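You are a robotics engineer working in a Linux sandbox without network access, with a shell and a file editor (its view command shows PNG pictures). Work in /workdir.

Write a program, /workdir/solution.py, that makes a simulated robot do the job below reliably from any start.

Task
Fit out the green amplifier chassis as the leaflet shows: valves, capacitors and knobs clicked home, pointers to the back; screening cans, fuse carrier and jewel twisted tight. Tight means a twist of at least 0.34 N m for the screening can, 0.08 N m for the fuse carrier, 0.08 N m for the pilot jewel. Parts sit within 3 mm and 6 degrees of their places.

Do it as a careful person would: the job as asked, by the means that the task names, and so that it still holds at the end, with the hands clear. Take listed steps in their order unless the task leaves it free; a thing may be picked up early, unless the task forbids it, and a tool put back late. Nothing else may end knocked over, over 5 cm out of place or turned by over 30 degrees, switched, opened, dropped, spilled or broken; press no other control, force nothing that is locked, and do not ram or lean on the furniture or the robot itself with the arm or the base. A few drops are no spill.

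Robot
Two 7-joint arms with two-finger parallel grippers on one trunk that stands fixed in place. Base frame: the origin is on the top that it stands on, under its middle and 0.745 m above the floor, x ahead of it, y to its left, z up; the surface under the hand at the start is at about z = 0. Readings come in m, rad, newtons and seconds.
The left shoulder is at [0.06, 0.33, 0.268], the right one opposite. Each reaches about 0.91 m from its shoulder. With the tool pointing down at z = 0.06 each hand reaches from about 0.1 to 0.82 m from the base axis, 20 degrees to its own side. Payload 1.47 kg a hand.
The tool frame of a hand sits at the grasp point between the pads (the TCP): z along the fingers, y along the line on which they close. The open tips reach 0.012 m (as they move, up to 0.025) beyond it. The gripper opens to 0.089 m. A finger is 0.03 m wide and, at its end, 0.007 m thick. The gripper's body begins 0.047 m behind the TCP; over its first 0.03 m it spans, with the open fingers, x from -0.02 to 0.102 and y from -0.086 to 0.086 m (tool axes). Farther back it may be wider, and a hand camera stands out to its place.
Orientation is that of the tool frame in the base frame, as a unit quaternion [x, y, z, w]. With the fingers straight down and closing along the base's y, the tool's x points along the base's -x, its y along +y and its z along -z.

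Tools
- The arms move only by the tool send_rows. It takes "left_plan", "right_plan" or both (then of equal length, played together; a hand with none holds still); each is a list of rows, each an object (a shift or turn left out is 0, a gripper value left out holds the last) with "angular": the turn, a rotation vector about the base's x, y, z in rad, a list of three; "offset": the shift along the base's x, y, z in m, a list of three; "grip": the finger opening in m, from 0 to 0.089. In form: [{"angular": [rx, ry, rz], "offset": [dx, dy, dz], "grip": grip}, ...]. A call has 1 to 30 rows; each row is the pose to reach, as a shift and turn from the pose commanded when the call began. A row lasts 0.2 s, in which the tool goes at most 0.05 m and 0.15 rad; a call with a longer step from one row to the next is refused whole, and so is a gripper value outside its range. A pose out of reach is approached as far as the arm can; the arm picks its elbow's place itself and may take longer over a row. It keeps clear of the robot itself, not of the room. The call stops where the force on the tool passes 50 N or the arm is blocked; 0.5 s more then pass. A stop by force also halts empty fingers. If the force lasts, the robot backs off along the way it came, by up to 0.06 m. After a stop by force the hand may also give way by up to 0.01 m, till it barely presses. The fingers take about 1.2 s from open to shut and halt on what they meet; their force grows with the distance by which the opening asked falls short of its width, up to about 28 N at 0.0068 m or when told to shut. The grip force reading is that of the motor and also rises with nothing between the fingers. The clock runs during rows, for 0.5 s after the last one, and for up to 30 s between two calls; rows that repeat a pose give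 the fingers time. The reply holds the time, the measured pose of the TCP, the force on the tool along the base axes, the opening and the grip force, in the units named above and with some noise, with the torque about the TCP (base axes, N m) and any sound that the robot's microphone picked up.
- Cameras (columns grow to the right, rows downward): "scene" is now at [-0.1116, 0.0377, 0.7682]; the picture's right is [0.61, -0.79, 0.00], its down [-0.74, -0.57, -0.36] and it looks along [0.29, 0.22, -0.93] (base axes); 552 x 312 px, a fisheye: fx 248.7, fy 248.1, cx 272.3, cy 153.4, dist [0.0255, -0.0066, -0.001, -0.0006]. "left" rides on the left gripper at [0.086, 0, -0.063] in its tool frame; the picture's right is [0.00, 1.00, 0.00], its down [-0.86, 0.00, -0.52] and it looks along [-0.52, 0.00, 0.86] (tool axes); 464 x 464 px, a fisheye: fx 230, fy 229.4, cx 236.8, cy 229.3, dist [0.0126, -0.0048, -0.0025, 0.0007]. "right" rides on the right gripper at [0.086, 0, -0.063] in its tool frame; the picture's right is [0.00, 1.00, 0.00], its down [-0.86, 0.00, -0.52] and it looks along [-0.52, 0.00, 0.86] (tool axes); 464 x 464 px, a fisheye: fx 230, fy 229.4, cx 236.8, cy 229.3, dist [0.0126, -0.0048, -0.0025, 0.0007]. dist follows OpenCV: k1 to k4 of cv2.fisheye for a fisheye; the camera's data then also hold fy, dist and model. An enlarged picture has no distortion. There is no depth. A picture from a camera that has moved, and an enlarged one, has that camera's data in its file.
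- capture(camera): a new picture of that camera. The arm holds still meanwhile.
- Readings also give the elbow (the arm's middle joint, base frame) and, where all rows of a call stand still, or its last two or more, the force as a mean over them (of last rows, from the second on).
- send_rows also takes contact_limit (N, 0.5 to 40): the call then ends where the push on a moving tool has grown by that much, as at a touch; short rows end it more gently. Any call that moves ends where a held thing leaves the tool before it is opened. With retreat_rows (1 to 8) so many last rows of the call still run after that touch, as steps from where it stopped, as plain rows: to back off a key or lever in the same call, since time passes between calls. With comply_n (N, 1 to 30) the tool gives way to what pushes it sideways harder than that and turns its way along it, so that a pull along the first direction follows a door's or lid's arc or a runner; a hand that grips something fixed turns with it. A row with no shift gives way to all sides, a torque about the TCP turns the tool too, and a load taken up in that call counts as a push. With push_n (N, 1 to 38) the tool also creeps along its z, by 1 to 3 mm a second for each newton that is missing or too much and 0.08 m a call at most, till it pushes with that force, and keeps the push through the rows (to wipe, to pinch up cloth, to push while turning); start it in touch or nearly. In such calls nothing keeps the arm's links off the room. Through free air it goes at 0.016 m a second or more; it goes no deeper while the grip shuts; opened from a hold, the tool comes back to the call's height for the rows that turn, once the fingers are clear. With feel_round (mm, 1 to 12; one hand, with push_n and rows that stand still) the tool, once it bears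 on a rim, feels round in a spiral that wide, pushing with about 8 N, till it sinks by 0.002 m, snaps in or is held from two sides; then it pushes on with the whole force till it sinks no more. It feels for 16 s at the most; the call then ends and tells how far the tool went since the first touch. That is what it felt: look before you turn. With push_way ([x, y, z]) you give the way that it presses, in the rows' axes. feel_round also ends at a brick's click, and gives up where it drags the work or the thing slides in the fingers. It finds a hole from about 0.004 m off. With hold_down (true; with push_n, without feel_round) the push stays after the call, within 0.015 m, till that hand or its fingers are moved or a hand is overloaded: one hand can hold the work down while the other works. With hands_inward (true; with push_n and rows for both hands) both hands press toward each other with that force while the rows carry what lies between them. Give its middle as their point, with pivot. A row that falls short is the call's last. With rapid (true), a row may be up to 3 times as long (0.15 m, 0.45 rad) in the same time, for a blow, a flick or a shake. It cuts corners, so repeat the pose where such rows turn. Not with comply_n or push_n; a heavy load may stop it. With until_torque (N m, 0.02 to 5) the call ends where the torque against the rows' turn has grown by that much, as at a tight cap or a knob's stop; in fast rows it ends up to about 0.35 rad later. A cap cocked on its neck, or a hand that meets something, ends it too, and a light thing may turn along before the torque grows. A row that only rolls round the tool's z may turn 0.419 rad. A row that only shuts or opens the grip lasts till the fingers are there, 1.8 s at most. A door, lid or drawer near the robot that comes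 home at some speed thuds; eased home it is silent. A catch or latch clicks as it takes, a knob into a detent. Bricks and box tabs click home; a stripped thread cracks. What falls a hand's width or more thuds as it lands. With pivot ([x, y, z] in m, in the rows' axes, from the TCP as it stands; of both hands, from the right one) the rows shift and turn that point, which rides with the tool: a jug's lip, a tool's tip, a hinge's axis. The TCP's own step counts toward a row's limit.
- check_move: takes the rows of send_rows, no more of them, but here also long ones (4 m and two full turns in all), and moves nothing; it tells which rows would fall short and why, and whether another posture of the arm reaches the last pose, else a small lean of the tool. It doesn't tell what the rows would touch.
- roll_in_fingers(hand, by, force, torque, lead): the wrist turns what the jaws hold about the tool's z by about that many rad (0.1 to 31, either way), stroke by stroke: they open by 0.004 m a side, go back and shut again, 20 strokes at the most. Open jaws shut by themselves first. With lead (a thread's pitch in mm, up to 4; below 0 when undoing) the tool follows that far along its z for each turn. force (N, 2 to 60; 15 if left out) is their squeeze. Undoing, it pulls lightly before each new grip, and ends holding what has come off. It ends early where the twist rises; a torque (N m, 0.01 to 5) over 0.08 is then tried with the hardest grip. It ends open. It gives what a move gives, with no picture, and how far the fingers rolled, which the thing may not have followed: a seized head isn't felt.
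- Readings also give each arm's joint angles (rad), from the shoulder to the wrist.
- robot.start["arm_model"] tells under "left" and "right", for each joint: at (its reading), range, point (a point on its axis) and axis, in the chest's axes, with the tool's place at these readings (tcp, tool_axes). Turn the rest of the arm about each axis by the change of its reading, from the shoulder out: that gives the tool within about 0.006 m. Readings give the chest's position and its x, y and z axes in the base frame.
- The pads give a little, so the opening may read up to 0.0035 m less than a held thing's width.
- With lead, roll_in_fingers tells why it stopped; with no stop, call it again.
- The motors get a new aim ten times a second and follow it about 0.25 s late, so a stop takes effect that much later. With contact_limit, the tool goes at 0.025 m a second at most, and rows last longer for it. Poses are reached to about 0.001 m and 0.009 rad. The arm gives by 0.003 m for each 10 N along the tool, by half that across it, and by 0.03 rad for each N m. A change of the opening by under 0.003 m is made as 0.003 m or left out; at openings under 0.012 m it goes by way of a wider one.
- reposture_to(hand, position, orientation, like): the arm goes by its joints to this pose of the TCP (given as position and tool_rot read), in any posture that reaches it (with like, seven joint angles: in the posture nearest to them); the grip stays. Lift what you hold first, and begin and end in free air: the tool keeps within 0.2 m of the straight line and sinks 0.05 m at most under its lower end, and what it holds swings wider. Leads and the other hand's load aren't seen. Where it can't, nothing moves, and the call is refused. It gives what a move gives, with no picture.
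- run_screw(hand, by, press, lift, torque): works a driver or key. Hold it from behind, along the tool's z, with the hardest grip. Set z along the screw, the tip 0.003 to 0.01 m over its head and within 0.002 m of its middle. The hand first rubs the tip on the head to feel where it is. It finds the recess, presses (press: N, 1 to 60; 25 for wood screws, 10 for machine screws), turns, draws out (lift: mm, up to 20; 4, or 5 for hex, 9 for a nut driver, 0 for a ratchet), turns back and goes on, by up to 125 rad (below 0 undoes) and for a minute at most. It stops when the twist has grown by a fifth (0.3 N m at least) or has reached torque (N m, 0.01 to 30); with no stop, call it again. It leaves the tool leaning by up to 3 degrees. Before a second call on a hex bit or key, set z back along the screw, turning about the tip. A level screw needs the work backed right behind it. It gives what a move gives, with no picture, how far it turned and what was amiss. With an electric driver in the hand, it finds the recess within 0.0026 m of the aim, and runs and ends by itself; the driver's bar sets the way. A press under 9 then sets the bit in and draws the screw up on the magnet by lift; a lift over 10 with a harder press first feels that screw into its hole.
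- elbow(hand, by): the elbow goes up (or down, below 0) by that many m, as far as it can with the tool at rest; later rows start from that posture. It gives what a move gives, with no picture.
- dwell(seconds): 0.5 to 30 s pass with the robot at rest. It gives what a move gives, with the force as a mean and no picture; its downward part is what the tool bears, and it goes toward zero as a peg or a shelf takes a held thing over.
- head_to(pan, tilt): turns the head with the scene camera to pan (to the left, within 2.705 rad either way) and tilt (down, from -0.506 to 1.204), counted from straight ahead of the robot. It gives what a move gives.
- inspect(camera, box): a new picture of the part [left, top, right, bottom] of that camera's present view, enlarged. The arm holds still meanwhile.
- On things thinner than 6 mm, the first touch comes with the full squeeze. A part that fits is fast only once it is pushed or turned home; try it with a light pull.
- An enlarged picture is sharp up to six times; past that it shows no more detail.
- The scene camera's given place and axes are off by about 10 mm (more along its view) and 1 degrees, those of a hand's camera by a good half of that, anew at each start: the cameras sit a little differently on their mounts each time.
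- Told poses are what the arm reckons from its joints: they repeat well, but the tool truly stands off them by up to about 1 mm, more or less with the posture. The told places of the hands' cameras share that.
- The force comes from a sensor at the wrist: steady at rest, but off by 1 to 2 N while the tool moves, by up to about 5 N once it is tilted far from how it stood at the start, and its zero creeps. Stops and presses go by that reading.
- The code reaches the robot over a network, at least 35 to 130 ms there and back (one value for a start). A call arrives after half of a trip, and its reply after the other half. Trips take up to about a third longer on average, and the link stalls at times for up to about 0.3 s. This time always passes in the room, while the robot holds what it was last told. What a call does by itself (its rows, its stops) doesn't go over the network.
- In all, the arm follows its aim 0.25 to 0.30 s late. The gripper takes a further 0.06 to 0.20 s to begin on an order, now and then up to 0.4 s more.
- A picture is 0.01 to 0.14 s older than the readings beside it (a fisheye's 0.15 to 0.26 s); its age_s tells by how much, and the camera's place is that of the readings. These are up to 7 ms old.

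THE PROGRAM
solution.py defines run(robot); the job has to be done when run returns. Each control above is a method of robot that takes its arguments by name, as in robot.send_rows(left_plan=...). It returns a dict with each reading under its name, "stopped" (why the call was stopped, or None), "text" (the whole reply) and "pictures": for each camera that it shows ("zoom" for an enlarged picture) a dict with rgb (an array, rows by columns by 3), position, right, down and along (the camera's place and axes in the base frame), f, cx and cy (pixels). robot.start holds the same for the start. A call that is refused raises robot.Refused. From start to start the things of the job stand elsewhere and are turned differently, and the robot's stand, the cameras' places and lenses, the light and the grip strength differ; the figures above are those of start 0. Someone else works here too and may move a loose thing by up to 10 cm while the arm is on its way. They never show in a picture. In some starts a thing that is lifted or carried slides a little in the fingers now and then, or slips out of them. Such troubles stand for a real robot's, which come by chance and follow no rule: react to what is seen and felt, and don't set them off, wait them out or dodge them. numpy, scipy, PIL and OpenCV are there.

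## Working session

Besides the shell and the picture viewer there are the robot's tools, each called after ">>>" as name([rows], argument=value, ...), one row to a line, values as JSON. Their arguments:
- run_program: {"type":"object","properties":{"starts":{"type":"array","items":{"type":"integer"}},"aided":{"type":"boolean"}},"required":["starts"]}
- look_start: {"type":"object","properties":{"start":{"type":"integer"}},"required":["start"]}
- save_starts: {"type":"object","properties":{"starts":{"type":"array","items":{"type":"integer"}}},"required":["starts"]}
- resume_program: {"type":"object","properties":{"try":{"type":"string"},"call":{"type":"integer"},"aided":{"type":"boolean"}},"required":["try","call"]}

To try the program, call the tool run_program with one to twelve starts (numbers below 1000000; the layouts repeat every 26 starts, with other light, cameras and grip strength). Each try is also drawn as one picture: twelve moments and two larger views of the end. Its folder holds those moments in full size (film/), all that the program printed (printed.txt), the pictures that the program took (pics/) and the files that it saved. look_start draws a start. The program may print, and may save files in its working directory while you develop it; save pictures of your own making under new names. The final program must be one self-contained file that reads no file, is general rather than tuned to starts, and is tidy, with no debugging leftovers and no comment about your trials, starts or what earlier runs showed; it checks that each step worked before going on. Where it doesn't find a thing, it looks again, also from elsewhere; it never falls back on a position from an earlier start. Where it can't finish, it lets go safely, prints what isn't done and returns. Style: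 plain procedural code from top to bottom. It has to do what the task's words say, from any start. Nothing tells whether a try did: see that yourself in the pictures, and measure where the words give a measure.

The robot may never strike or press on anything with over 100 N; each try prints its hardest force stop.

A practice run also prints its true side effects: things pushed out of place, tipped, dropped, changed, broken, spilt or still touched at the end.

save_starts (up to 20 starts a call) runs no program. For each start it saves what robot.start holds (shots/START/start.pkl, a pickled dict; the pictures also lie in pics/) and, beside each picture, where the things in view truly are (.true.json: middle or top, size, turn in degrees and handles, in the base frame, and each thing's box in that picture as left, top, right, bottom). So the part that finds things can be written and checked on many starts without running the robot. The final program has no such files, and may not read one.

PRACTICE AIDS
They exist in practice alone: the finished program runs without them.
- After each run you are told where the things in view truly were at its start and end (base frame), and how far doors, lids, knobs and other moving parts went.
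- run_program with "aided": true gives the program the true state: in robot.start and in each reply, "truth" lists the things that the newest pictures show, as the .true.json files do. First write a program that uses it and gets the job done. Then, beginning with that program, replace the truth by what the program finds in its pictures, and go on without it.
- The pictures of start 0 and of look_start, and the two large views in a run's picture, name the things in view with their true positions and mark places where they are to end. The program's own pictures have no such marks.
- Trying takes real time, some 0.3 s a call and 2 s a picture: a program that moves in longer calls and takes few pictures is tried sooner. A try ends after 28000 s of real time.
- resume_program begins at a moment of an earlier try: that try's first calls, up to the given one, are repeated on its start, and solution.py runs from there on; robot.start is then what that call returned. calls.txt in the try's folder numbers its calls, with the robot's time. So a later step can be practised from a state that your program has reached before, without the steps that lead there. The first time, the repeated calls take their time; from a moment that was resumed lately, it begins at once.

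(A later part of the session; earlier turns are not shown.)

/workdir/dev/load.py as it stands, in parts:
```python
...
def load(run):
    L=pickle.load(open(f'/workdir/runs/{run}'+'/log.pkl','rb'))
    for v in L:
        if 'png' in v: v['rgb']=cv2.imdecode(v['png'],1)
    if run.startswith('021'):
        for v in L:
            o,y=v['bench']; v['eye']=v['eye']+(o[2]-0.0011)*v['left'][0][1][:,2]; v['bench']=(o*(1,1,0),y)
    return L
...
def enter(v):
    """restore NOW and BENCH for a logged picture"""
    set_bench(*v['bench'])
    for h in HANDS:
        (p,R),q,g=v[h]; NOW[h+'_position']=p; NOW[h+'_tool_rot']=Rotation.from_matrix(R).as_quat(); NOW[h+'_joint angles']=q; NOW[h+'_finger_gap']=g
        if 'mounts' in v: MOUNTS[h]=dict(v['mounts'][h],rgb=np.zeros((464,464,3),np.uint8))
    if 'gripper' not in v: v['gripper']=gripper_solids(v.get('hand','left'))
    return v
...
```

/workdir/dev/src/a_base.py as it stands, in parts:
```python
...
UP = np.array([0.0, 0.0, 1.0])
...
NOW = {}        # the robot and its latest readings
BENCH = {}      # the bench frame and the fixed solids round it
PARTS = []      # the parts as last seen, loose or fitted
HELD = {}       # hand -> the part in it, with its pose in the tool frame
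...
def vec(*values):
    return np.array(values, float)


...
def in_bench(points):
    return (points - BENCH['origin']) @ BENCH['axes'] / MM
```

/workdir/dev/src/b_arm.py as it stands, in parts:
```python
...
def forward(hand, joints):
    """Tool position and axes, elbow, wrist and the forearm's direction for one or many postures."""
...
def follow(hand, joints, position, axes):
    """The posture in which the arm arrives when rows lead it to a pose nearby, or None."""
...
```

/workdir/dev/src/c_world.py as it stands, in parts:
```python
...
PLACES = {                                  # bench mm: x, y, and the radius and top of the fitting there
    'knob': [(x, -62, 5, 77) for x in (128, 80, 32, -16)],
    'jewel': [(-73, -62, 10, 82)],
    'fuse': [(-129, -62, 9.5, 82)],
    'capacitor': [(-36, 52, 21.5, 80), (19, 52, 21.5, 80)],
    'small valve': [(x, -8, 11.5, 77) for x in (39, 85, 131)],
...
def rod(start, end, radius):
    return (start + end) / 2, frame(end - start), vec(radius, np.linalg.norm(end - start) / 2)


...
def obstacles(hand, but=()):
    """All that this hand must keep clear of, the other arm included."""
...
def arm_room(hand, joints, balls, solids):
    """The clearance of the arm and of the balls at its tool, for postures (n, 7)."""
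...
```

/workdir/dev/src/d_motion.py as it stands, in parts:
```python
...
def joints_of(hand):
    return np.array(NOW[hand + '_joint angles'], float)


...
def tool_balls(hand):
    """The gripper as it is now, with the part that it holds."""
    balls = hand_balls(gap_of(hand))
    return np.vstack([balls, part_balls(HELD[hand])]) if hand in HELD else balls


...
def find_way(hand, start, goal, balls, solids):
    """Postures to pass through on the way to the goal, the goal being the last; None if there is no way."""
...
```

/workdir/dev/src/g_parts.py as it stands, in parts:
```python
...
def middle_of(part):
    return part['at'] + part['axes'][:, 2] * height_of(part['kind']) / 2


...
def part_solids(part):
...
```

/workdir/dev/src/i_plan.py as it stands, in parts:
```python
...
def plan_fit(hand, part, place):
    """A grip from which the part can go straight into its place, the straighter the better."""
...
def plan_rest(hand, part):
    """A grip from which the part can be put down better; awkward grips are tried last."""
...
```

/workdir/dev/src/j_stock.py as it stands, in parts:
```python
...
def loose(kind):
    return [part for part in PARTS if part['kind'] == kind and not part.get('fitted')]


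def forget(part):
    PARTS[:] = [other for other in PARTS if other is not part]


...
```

```bash
cd /workdir/dev; python3 rep.py 022_start0 944 1039 full | cut -c1-110 | awk 'NR%2==1 || /grip/' | head -60; python3 rep.py 022_start21 240 | grep -v "in hand" | cut -c1-200
```

```text
944 gripped for the twist 29.2 of 29.6 [0.3, -0.4, 0.7] [0.56 -0.32 -0.05 2.61 -0.02 0.85 -0.88]
946 twist 0.70 0.03 [131.1 -7.8 146.3] [0.2, 2.4, 4.1]
948 twist 1.13 0.06 [131 -8 145.5] [-0.1, 2.1, 4.7]
950 twist 1.23 0.15 [131 -8 145.4] [-1.7, 1.5, 5.3]
952 twist 1.28 0.17 [130.8 -8.1 145.3] [-2.3, 0.9, 5.4]
954 twist 1.33 0.14 [131.1 -8.1 145.3] [-0.3, 1.9, 4.6]
956 twist 1.38 0.05 [131.1 -8.1 145.2] [-0.6, 0.8, 3.0]
958 twist 1.49 0.21 [131.2 -8.3 144.9] [-1.2, 0.4, 2.9]
960 twist 1.54 0.21 [131.4 -8.4 144.7] [-1.0, -0.1, 3.1]
962 twist 1.59 0.29 [131.5 -8.5 144.6] [-0.6, -0.2, 3.2]
964 twist 1.64 0.31 [131.5 -8.5 144.5] [-0.9, 0.7, 3.4]
966 twist 1.69 0.33 [131.5 -8.6 144.4] [-1.0, 0.5, 3.4]
968 twist 1.74 0.33 [131.4 -8.5 144.2] [-1.2, -0.2, 3.2]
970 twist 1.79 0.34 [131.4 -8.7 144.1] [-1.5, -0.1, 3.2]
976 gripped for the twist 28.4 of 29.6 [1.6, -0.1, 0.6] [0.34 -0.33 0.17 2.61 0.08 0.85 -1.12]
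978 twist 0.70 0.35 [130.7 -7.9 146.6] [0.5, 0.0, 3.9]
980 twist 1.07 0.24 [131.2 -8 146.3] [1.2, -2.9, 2.3]
982 twist 1.12 0.26 [130.8 -8 146.2] [1.8, -1.9, 2.1]
984 twist 1.17 0.30 [131 -7.9 146.1] [2.2, 0.6, 2.9]
986 twist 1.22 0.28 [131.2 -8 145.8] [1.4, -2.7, 2.3]
988 twist 1.27 0.26 [131.4 -8 145.7] [1.8, 0.1, 2.9]
990 twist 1.32 0.28 [131.3 -8.2 145.6] [1.5, -2.7, 2.8]
992 twist 1.37 0.22 [131.5 -8.2 145.5] [0.1, 0.0, 0.4]
994 twist 1.42 0.18 [131.2 -8 145.5] [0.2, 0.0, 0.4]
996 twist 1.47 0.16 [131.5 -8.2 145.5] [-0.3, 0.0, 0.5]
998 twist 1.52 0.09 [131.3 -8.2 145.5] [-0.3, 0.0, 0.2]
1000 twist 1.63 0.38 [131 -8 145.4] [0.9, -0.3, 3.2]
1002 twist 1.68 0.42 [130.9 -7.9 145.2] [-0.8, -1.4, 3.8]
1004 twist 1.73 0.35 [131 -7.8 145.1] [-1.6, 0.8, 4.7]
1006 twist 1.78 0.32 [131 -8 145] [-1.6, 1.3, 5.2]
1012 gripped for the twist 28.4 of 29.6 [0.1, -0.1, 0.4] [0.32 -0.33 0.19 2.62 0.08 0.85 -1.12]
1014 twist 0.70 0.37 [130.8 -8 145 ] [-1.6, -0.7, 3.2]
1016 twist 1.07 0.26 [131.5 -8.2 144.1] [-0.5, -0.8, 0.5]
1018 twist 1.12 0.28 [131 -8 144.1] [0.2, 0.0, 0.3]
1020 twist 1.17 0.31 [130.8 -8 144.1] [-0.2, -0.5, 0.4]
1022 twist 1.22 0.31 [130.7 -7.9 144.1] [-0.1, -0.1, 0.4]
1024 twist 1.27 0.31 [130.7 -7.9 144.3] [-0.2, -0.2, 0.5]
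1026 twist 1.32 0.27 [130.9 -7.9 144.3] [-0.1, -0.1, 0.6]
1028 twist 1.37 0.22 [130.9 -7.9 144.3] [2.1, 1.2, 0.3]
1030 twist 1.42 0.21 [131 -8 144.3] [-0.2, -0.1, 0.3]
1032 twist 1.47 0.15 [131 -8 144.3] [-0.4, -0.2, 0.0]
1034 twist 1.52 0.12 [130.9 -7.9 144.3] [-0.1, -0.3, 0.3]
1036 twist 1.63 0.38 [130.3 -7.8 144.1] [1.0, 0.5, 5.0]
1039 STEP black valve (-16, -8) 
258 STOCK {'knob': 4, 'jewel': 1, 'fuse': 1, 'capacitor': 2, 'small valve': 3, 'can': 3, 'black valve': 2, 'brown valve': 1} unsure ['can'] cpu 106
258 rest plan can [151 145 22] cost 1.6 -> [-180 -270 15] [-0.7 -0.7 0 ]
279 STEP knob (128, -62) 
279 fit plan [286 -47 23] cost 0.2 lean 0
294 press (128.0 -61.4) 6:66.5 6:66.5 14:66.2 26:65.4*(128 -62 F-7 2)
299 STEP knob (80, -62) 
299 fit plan [283 114 23] cost 0.0 lean 0
314 press (80.0 -62.0) 6:69.8 6:66.4 6:66.4 14:66.2 26:65.3*(80 -62 F-8 2)
320 STEP knob (32, -62) 
320 fit plan [341 112 23] cost 0.2 lean 0
335 press (32.0 -61.8) 6:70.1 6:65.8 6:65.8 14:65.6 26:64.8*(32 -62 F-9 -0)
341 STEP knob (-16, -62) 
341 fit plan [342 -132 23] cost 0.7 lean 0
343 SWING left dq 0.98 err 0.91 [0.1 0.2 -0.3]
351 REFUSED reposture_to it found no way there; nothing moved++
366 fit plan [342 -133 23] cost 0.7 lean 0
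380 press (-15.9 -62.1) 6:67.2 6:66.4 14:66.2 26:65.4*(-16 -62 F-7 -0)
385 STEP jewel (-73, -62) 
385 fit plan [315 58 24] cost 0.6 lean 0
400 press (-73.1 -62.0) 6:70.2 6:69.4
406 gripped for the twist 22.8 of 22.8 [-0.7
407 roll [-72.6 -62.1 98.4]  rolled: 7.994 | strokes: 4
408 roll [-72.6 -61.9 97 ]  rolled: 7.994 | strokes: 4
409 STOP roll_in_fingers the twist at the wrist rose to the torque asked for
409 roll [-72.1 -62.5 96.3]  rolled: 2.793 | strokes: 4 | stopped: the twist at the wrist rose to the torque asked
410 STEP fuse (-129, -62) 
410 rest plan fuse [207 -204 16] cost 5.3 -> [280 50 30] [-0.7 0.7 0 ]
417 gripped 0.0 of 23.0 [-0.3, 0.0, -0.7] off [11.28 25.83 48.21]
426 rest plan fuse [207 -203 16] cost 4.7 -> [280 70 30] [-0.7 0.7 0 ]
433 gripped 0.0 of 23.0 [-0.3, -0.4, -0.9] off [16.88 49.91 31.11]
441 rest plan fuse [207 -203 16] cost 5.3 -> [260 90 30] [-0.4 0.9 0 ]
442 rest plan fuse [207 -203 16] cost 5.3 -> [280 70 30] [-0.7 0.7 0 ]
442 rest plan fuse [207 -203 16] cost 5.3 -> [260 90 30] [-0.4 0.9 0 ]
442 rest plan fuse [207 -203 16] cost 5.3 -> [280 70 30] [-0.7 0.7 0 ]
442 rest plan fuse [207 -203 16] cost 5.2 -> [280 50 30] [-0.7 0.7 0 ]
442 rest plan fuse [207 -203 16] cost 5.3 -> [280 70 30] [-0.7 0.7 0 ]
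442 rest plan fuse [207 -203 16] cost 5.2 -> [280 50 30] [-0.7 0.7 0 ]
442 rest plan fuse [207 -203 16] cost 5.3 -> [280 70 30] [-0.7 0.7 0 ]
442 rest plan fuse [207 -203 16] cost 5.2 -> [280 50 30] [-0.7 0.7 0 ]
442 rest plan fuse [207 -203 16] cost 5.3 -> [280 70 30] [-0.7 0.7 0 ]
442 FAILED fuse
442 STEP capacitor (-36, 52) 
442 fit plan [-517 -12 17] cost 1.8 lean 60
457 press (-35.9 51.8) 6:69.6 6:65.1 6:65.0 14:64.8 26:63.5*(-37 52 F-6 1)
463 STEP capacitor (19, 52) 
463 rest plan capacitor [-385 84 29] cost 2.1 -> [260 70 47] [0 0 1]
485 rest plan capacitor [-385 84 29] cost 2.7 -> [260 70 29] [-0.7 0.7 0 ]
507 fit plan [259 70 29] cost 0.5 lean 52
509 REFUSED reposture_to it found no way there; nothing moved++
511 fit plan [259 70 29] cost 0.5 lean 52
512 REFUSED reposture_to it found no way there; nothing moved++
514 fit plan [259 70 29] cost 0.5 lean 52
515 REFUSED reposture_to it found no way there; nothing moved++
517 fit plan [259 70 29] cost 0.5 lean 52
518 REFUSED reposture_to it found no way there; nothing moved++
520 fit plan [259 70 29] cost 0.5 lean 52
521 REFUSED reposture_to it found no way there; nothing moved++
523 fit plan [259 70 29] cost 0.5 lean 52
524 REFUSED reposture_to it found no way there; nothing moved++
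526 fit plan [259 70 29] cost 0.5 lean 52
527 REFUSED reposture_to it found no way there; nothing moved++
529 fit plan [259 70 29] cost 0.5 lean 52
530 REFUSED reposture_to it found no way there; nothing moved++
532 fit plan [259 70 29] cost 0.5 lean 52
533 REFUSED reposture_to it found no way there; nothing moved++
535 fit plan [259 70 29] cost 0.5 lean 52
536 REFUSED reposture_to it found no way there; nothing moved++
538 FAILED capacitor
538 STEP small valve (39, -8) 
538 fit plan [-223 65 49] cost -0.7 lean 0
552 press (39.2 -8.4) 6:75.8 6:75.6 14:73.3 26:69.5*(39 -8 F-9 2)
557 STEP small valve (85, -8) 
557 fit plan [-223 -5 49] cost -0.7 lean 0
572 press (84.8 -8.1) 6:76.5 6:76.3 14:74.2 26:70.0*(85 -8 F-8 2)
577 STEP small valve (131, -8) 
577 fit plan [-223 -75 49] cost -0.5 lean 0
592 press (130.4 -7.5) 6:75.6 6:75.5 14:73.6 26:69.7*(130 -7 F-6 2)
597 STEP can (39, -8) 
597 fit plan [-179 -275 15] cost 0.8 lean 60
608 REFUSED reposture_to it found no way there; nothing moved++
621 examine 1 can [-179 -278 13] sc 14217 col 2.52 sh 0.87 err [-0.3 -0.2 -1.6] tilt 85/90
621 fit plan [-179 -278 13] cost 0.9 lean 45
626 before can [-181 -278 13] sc 3049 col 1.17 sh 0.69 err [0.6 1.3 -1.7] tilt 85/90 shift [1 1.5 -0.1]
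636 press (38.7 -7.0) 6:127.0 6:127.0 6:127.5 6:127.4 6:127.2 6:127.2 6:127.2 6:127.2 6:127.4 6:127.4 6:127.1 6:127.1 6:127.2 6:127.2
675 fit plan [-176 -277 15] cost 0.8 lean 60
684 REFUSED reposture_to it found no way there; nothing moved+
691 press (39.2 -7.7) 6:111.2 6:92.2 6:73.0 6:67.4 6:67.5
701 gripped for the twist 28.8 of 29.6 [1.6,
702 twist 1.65:0.20 1.67:0.19 1.70:0.26 1.72:0.23 1.75:0.28 1.77:0.30 1.80:0.31 1.82:0.27
729 gripped for the twist 28.3 of 29.6 [-1.5
730 twist 1.63:0.33 1.66:0.31 1.68:0.27 1.71:0.26 1.73:0.22 1.76:0.20 1.78:0.21 1.81:0.19
763 gripped for the twist 28.8 of 29.6 [1.4,
764 twist 1.63:0.19 1.65:0.17 1.68:0.19 1.70:0.29 1.73:0.38 1.75:0.29 1.78:0.30 1.80:0.32
796 FAILED can
796 STEP can (85, -8) 
796 fit plan [421 79 22] cost 0.4 lean 38
803 gripped 28.3 of 29.0 [-3.3, -0.7, 2.1] off [-0.36 -0.24 -0.52]
811 press (85.8 -7.8) 6:121.2 6:110.7 6:101.1 6:92.1 6:82.4 6:73.0 6:66.9 6:66.9
823 gripped for the twist 29.3 of 29.6 [-0.9
824 twist 1.64:0.17 1.66:0.17 1.69:0.21 1.71:0.17 1.74:0.21 1.76:0.18 1.79:0.20 1.81:0.21
855 gripped for the twist 29.3 of 29.6 [-0.7
856 twist 1.63:0.21 1.65:0.21 1.68:0.21 1.70:0.19 1.73:0.19 1.75:0.18 1.78:0.14 1.80:0.20
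891 gripped for the twist 29.3 of 29.6 [-0.3
892 twist 1.63:0.22 1.65:0.20 1.68:0.22 1.70:0.21 1.73:0.20 1.75:0.18 1.78:0.19 1.80:0.16
924 FAILED can
924 STEP can (131, -8) 
924 rest plan can [161 -141 27] cost 1.8 -> [-180 -270 15] [-0.4 -0.9 0 ]
930 before can [162 -140 27] sc -5112 col -2.20 sh 0.33 err [18.9 66.9 -0.4] tilt 90/90 shift [-0 -1.5 0 ]
935 examine 0 can [159 -143 27] sc -7321 col -2.75 sh 0.14 err [18.8 70.2 -0.4] tilt 90/90
938 examine 1 can [160 -142 27] sc -14587 col -2.74 sh 0.16 err [18.6 69 -0.4] tilt 90/90
938 not there: can [161 -141 27]
951 fit plan [222 -107 27] cost 1.3 lean 30
962 REFUSED reposture_to it found no way there; nothing moved++
979 fit plan [221 -108 27] cost 1.3 lean 30
991 REFUSED reposture_to it found no way there; nothing moved++
1007 fit plan [220 -109 27] cost 1.3 lean 30
1019 REFUSED reposture_to it found no way there; nothing moved
1025 press (130.9 -8.1) 6:117.5 6:106.5 6:96.0 6:84.8 6:72.2 6:66.5 6:66.5
1036 gripped for the twist 29.3 of 29.6 [-2.7
1037 twist 1.58:0.19 1.61:0.15 1.63:0.13 1.66:0.08 1.74:0.24 1.76:0.30 1.79:0.35 1.81:0.32
1068 gripped for the twist 29.3 of 29.6 [-2.6
1069 twist 1.63:0.26 1.65:0.25 1.68:0.24 1.70:0.20 1.73:0.19 1.75:0.17 1.78:0.16 1.80:0.12
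1104 gripped for the twist 29.3 of 29.6 [-1.8
1105 twist 1.22:0.15 1.25:0.14 1.27:0.13 1.30:0.11 1.38:0.20 1.40:0.35 1.43:0.42 1.45:0.48
1123 STEP black valve (-16, -8) 
1123 fit plan [-297 -154 28] cost 0.2 lean 52
1127 before black valve [-294 -155 28] sc 6385 col 2.16 sh 0.99 err [-2.9 -1.3 1 ] tilt 91/91 shift [-3.1 -1.8 -0 ]
1133 fit plan [-297 -154 28] cost 0.2 lean 45
1146 press (-15.7 -7.5) 6:73.7 6:73.2 14:70.0 26:64.7*(-16 -8 F-7 0)
1151 STEP black valve (-71, -8) 
1151 fit plan [-172 -134 28] cost 2.3 lean 60
1162 REFUSED reposture_to it found no way there; nothing moved++
1176 rest plan black valve [-172 -133 28] cost 2.1 -> [-180 -250 16] [-0.9 -0.4 0 ]
1196 fit plan [-180 -250 16] cost 0.3 lean 60
1205 REFUSED reposture_to it found no way there; nothing moved++
1218 fit plan [-181 -249 16] cost 0.3 lean 60
1227 REFUSED reposture_to it found no way there; nothing moved++
1240 fit plan [-181 -249 16] cost 0.3 lean 60
1249 REFUSED reposture_to it found no way there; nothing moved+
1257 press (-71.4 -8.0) 6:72.3 6:72.1 14:68.4 26:63.8*(-71 -7 F-5 -1)
1262 STEP brown valve (-126, -8) 
1262 fit plan [-291 65 60] cost -0.5 lean 0
1277 press (-125.8 -7.9) 6:73.8 6:73.3 14:70.0 26:64.5*(-127 -7 F-8 -1)
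```

```bash
cd /workdir/dev; cat >> load.py <<'E'
def restore(v):
    enter(v); BENCH['solids']=dict(v['solids']); PARTS[:]=[dict(p) for p in v['parts']]; HELD.clear()
    if v.get('held'): HELD['left']=v['held']
    return v
def at_call(run,n):
    L=load(run); return restore([v for v in L if v['n']<=n and v['tag']=='close'][-1])
def rooms(hand,Q,balls,thr=0.035):
    S=obstacles(hand); names=list(BENCH['solids'])+['o1','o2','o3']+[p['kind'] for p in PARTS for _ in part_solids(p)]; out={}
    for n,s in zip(names,S):
        r=arm_room(hand,Q,balls,[s]); r0=arm_room(hand,Q,balls,[rod(vec(5,5,5),vec(5,5,6),0.1)])
        if r.min()<min(thr,r0.min()-1e-6): out[n]=(round(r.min()*1000),int(r.argmin()))
    out['self/table']=(round(r0.min()*1000),int(r0.argmin())); return out
E
cat > /tmp/d.py <<'E'
exec(open('/workdir/dev/load.py').read())
hand='left'
def show(q0,q1,tag):
    Q=q0+np.linspace(0,1,21)[:,None]*(q1-q0); P=forward(hand,Q)[0]; dev=np.linalg.norm(P-P[0]-np.linspace(0,1,21)[:,None]*(P[-1]-P[0]),axis=1).max()
    print(tag,q0.round(2),'->',q1.round(2),'P',P[0],P[-1],'dev %.2f sink %.3f'%(dev,min(P[0,2],P[-1,2])-P[:,2].min()),rooms(hand,Q,tool_balls(hand)))
def way(goal,tag):
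    w=find_way(hand,joints_of(hand),goal,tool_balls(hand),obstacles(hand)); q=joints_of(hand)
    if w is None: print(tag,'no way'); show(q,goal,'  '); return
    for g in w: show(q,g,tag); q=g
def setq(q):
    p,R=forward(hand,q)[:2]; NOW['left_joint angles']=q; NOW['left_position']=p; NOW['left_tool_rot']=Rotation.from_matrix(R).as_quat()
def after_pick(run,n,kind,xy,place):
    L=load(run); v=restore([v for v in L if v['n']<=n and v['tag']=='close'][-1]); part=min(loose(kind),key=lambda p:np.linalg.norm(in_bench(middle_of(p))[:2]-xy)); q=joints_of(hand)
    restore([v for v in L if v['n']<=n and v['tag']=='close'][-2]); part=min(loose(kind),key=lambda p:np.linalg.norm(in_bench(middle_of(p))[:2]-xy))
    f=plan_fit(hand,part,place); HELD[hand]=f['held']; forget(part); NOW['left_finger_gap']=f['width']; setq(follow(hand,q,f['position']+0.07*UP,f['axes'])); way(f['put']['joints'],run+' %d'%n)
at_call('022_start21',508); part=loose('capacitor')[0]; f=plan_fit(hand,part,PLACES['capacitor'][1]); NOW['left_finger_gap']=f['gap']; way(f['joints'],'cap')
at_call('022_start0',386); part=loose('knob')[0]; f=plan_rest(hand,part); NOW['left_finger_gap']=f['gap']; way(f['joints'],'knob')
after_pick('022_start21',351,'knob',(342,-132),PLACES['knob'][3])
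after_pick('022_start0',515,'capacitor',(239,71),PLACES['capacitor'][0])
after_pick('022_start0',333,'knob',(455,131),PLACES['knob'][2])
after_pick('022_start21',608,'can',(-179,-275),PLACES['can'][0])
after_pick('022_start21',962,'can',(222,-107),PLACES['can'][2])
after_pick('022_start21',1205,'black valve',(-180,-250),PLACES['black valve'][1])
E
OMP_NUM_THREADS=1 python3 /tmp/d.py; sed -n '345,356p;603,612p;1200,1209p' ../runs/022_start21/calls.txt | tr '\n' ';'
```

```text
cap [ 0.32 -0.37  0.05  2.85 -1.63 -0.33 -1.37] -> [-0.04 -0.42  0.63  2.63 -0.7  -0.44 -0.73] P [0.32  0.071 0.164] [ 0.409 -0.041  0.341] dev 0.01 sink 0.000 {('left', 'shoulder'): (32, 0), 'self/table': (40, 0)}
cap [-0.04 -0.42  0.63  2.63 -0.7  -0.44 -0.73] -> [-0.3  -0.07  1.27  3.    0.12 -0.48  0.08] P [ 0.409 -0.041  0.341] [0.308 0.03  0.089] dev 0.03 sink 0.000 {('left', 'shoulder'): (11, 20), 'capacitor': (23, 20), 'self/table': (40, 0)}
knob [ 0.14 -0.3   0.04  2.66  0.02  0.78  2.52] -> [ 0.64 -0.94 -0.14  2.77 -0.5   0.34  2.44] P [0.39  0.271 0.127] [0.403 0.139 0.395] dev 0.04 sink 0.000 {'chassis': (33, 0), (-16, -62): (30, 0), (32, -62): (19, 0), (80, -62): (31, 0), 'knob': (22, 0), 'self/table': (40, 0)}
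knob [ 0.64 -0.94 -0.14  2.77 -0.5   0.34  2.44] -> [ 0.52 -1.03  0.09  2.78 -1.79 -0.93  2.77] P [0.403 0.139 0.395] [0.097 0.012 0.392] dev 0.11 sink 0.000 {'self/table': (40, 0)}
knob [ 0.52 -1.03  0.09  2.78 -1.79 -0.93  2.77] -> [-0.49 -0.51  1.19  2.85 -2.43 -0.74  2.33] P [0.097 0.012 0.392] [0.137 0.201 0.057] dev 0.08 sink 0.000 {'board': (22, 19), ('left', 'shoulder'): (14, 20), 'knob': (5, 20), 'self/table': (25, 20)}
022_start21 351 [-0.3  -0.67  1.23  2.59 -2.36 -0.97 -2.27] -> [-0.27 -0.62  0.65  2.68 -0.93 -0.34 -0.27] P [0.12  0.102 0.114] [0.45  0.056 0.329] dev 0.11 sink 0.000 {'self/table': (40, 0)}
022_start21 351 [-0.27 -0.62  0.65  2.68 -0.93 -0.34 -0.27] -> [-0.07 -0.2   0.14  2.57  0.04  0.77  2.39] P [0.45  0.056 0.329] [0.423 0.305 0.127] dev 0.10 sink 0.000 {'chassis': (33, 20), (-16, -62): (18, 20), (-16, -8): (32, 20), 'self/table': (40, 0)}
022_start0 515 [ 1.44  0.1  -0.05  2.83  1.21 -0.68 -0.29] -> [ 1.   -0.23 -0.06  2.5  -0.54  0.78 -0.04] P [0.319 0.037 0.114] [0.346 0.038 0.175] dev 0.14 sink 0.003 {'self/table': (40, 0)}
022_start0 515 [ 1.   -0.23 -0.06  2.5  -0.54  0.78 -0.04] -> [ 0.43  0.19  0.14  1.95 -0.75  1.41 -0.9 ] P [0.346 0.038 0.175] [0.515 0.224 0.216] dev 0.02 sink 0.000 {'choke': (20, 6), 'self/table': (40, 0)}
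022_start0 515 [ 0.43  0.19  0.14  1.95 -0.75  1.41 -0.9 ] -> [ 0.43  0.3   0.13  2.02 -0.8   1.29 -0.79] P [0.515 0.224 0.216] [0.515 0.224 0.146] dev 0.00 sink 0.000 {'chassis': (31, 20), 'transformer': (25, 20), 'choke': (30, 20), (19, 52): (22, 20), (-16, -8): (34, 20), (-36, 52): (13, 20), 'self/table': (40, 0)}
022_start0 333 [ 1.28  0.29  0.15  2.11 -0.82  0.76  0.78] -> [ 0.57 -0.69 -0.09  2.6  -0.04  0.55  2.26] P [ 0.213 -0.175  0.108] [0.428 0.134 0.338] dev 0.05 sink 0.000 {('right', 'shoulder'): (27, 0), 'o1': (27, 4), 'self/table': (40, 0)}
022_start0 333 [ 0.57 -0.69 -0.09  2.6  -0.04  0.55  2.26] -> [ 0.32 -0.14 -0.07  2.47 -0.16  1.05  2.71] P [0.428 0.134 0.338] [0.388 0.273 0.13 ] dev 0.03 sink 0.000 {'chassis': (33, 20), (32, -62): (18, 20), (39, -8): (34, 19), 'knob': (32, 20), 'self/table': (40, 0)}
022_start21 608 [-0.79 -0.03  0.48  2.59  2.   -0.24 -1.59] -> [-0.94 -0.51  0.35  2.55  1.59  0.48 -0.53] P [0.377 0.56  0.103] [0.476 0.562 0.331] dev 0.03 sink 0.000 {'self/table': (40, 0)}
022_start21 608 [-0.94 -0.51  0.35  2.55  1.59  0.48 -0.53] -> [-0.5  -0.33  0.2   2.72  1.29  1.2   0.82] P [0.476 0.562 0.331] [0.416 0.245 0.194] dev 0.05 sink 0.000 {'small valve': (29, 20), 'self/table': (40, 0)}
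022_start21 962 [-0.48  0.04  0.03  2.94 -2.16 -0.88  0.19] -> [-0.42 -0.43  0.05  2.57 -2.29 -0.91  0.49] P [0.221 0.188 0.114] [0.356 0.25  0.25 ] dev 0.03 sink 0.000 {('left', 'shoulder'): (11, 0), 'knob': (29, 6), 'small valve': (29, 11), 'self/table': (38, 0)}
022_start21 962 [-0.42 -0.43  0.05  2.57 -2.29 -0.91  0.49] -> [ 0.6  -0.52  0.38  2.75 -0.76  0.95 -1.19] P [0.356 0.25  0.25 ] [0.342 0.154 0.197] dev 0.14 sink 0.000 {'small valve': (18, 20), 'can': (19, 20), 'self/table': (40, 0)}
022_start21 1205 [-0.47 -0.04 -0.47  2.62 -1.93 -0.26  1.45] -> [-0.6   0.12 -0.46  1.96 -0.48  1.06  1.44] P [0.381 0.543 0.103] [0.241 0.815 0.234] dev 0.13 sink 0.000 {'self/table': (40, 0)}
022_start21 1205 [-0.6   0.12 -0.46  1.96 -0.48  1.06  1.44] -> [-0.41  0.2   0.    1.6   0.    1.34  0.72] P [0.241 0.815 0.234] [0.552 0.544 0.296] dev 0.04 sink 0.000 {'self/table': (40, 0)}
022_start21 1205 [-0.41  0.2   0.    1.6   0.    1.34  0.72] -> [-0.61  0.28  0.2   2.11  0.91  1.39  0.72] P [0.552 0.544 0.296] [0.5   0.321 0.166] dev 0.03 sink 0.000 {'chassis': (32, 20), 'transformer': (22, 20), (-126, -8): (22, 17), (-129, -62): (22, 15), (-16, -8): (34, 20), (-71, -8): (17, 20), (-73, -62): (29, 18), 'jewel': (27, 17), 'black valve': (19, 20), 'self/table': (40, 0)}
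345 456.9 s dwell;346 457.0 s inspect;347 460.6 s send_rows;348 462.0 s send_rows;349 462.9 s send_rows;350 464.4 s send_rows;351 465.5 s reposture_to;352 466.9 s send_rows;353 468.9 s send_rows;354 470.1 s send_rows;355 471.6 s send_rows;356 472.9 s reposture_to;603 976.0 s send_rows;604 978.2 s send_rows;605 980.4 s send_rows;606 981.2 s send_rows;607 982.0 s send_rows;608 984.2 s send_rows;609 986.4 s send_rows;610 987.2 s send_rows;611 988.0 s send_rows;612 990.2 s send_rows;1200 1904.4 s send_rows;1201 1906.6 s send_rows;1202 1908.8 s send_rows;1203 1911.0 s send_rows;1204 1913.2 s send_rows;1205 1914.6 s send_rows;1206 1915.6 s send_rows;1207 1916.8 s send_rows;1208 1917.9 s reposture_to;1209 1919.8 s reposture_to;
```

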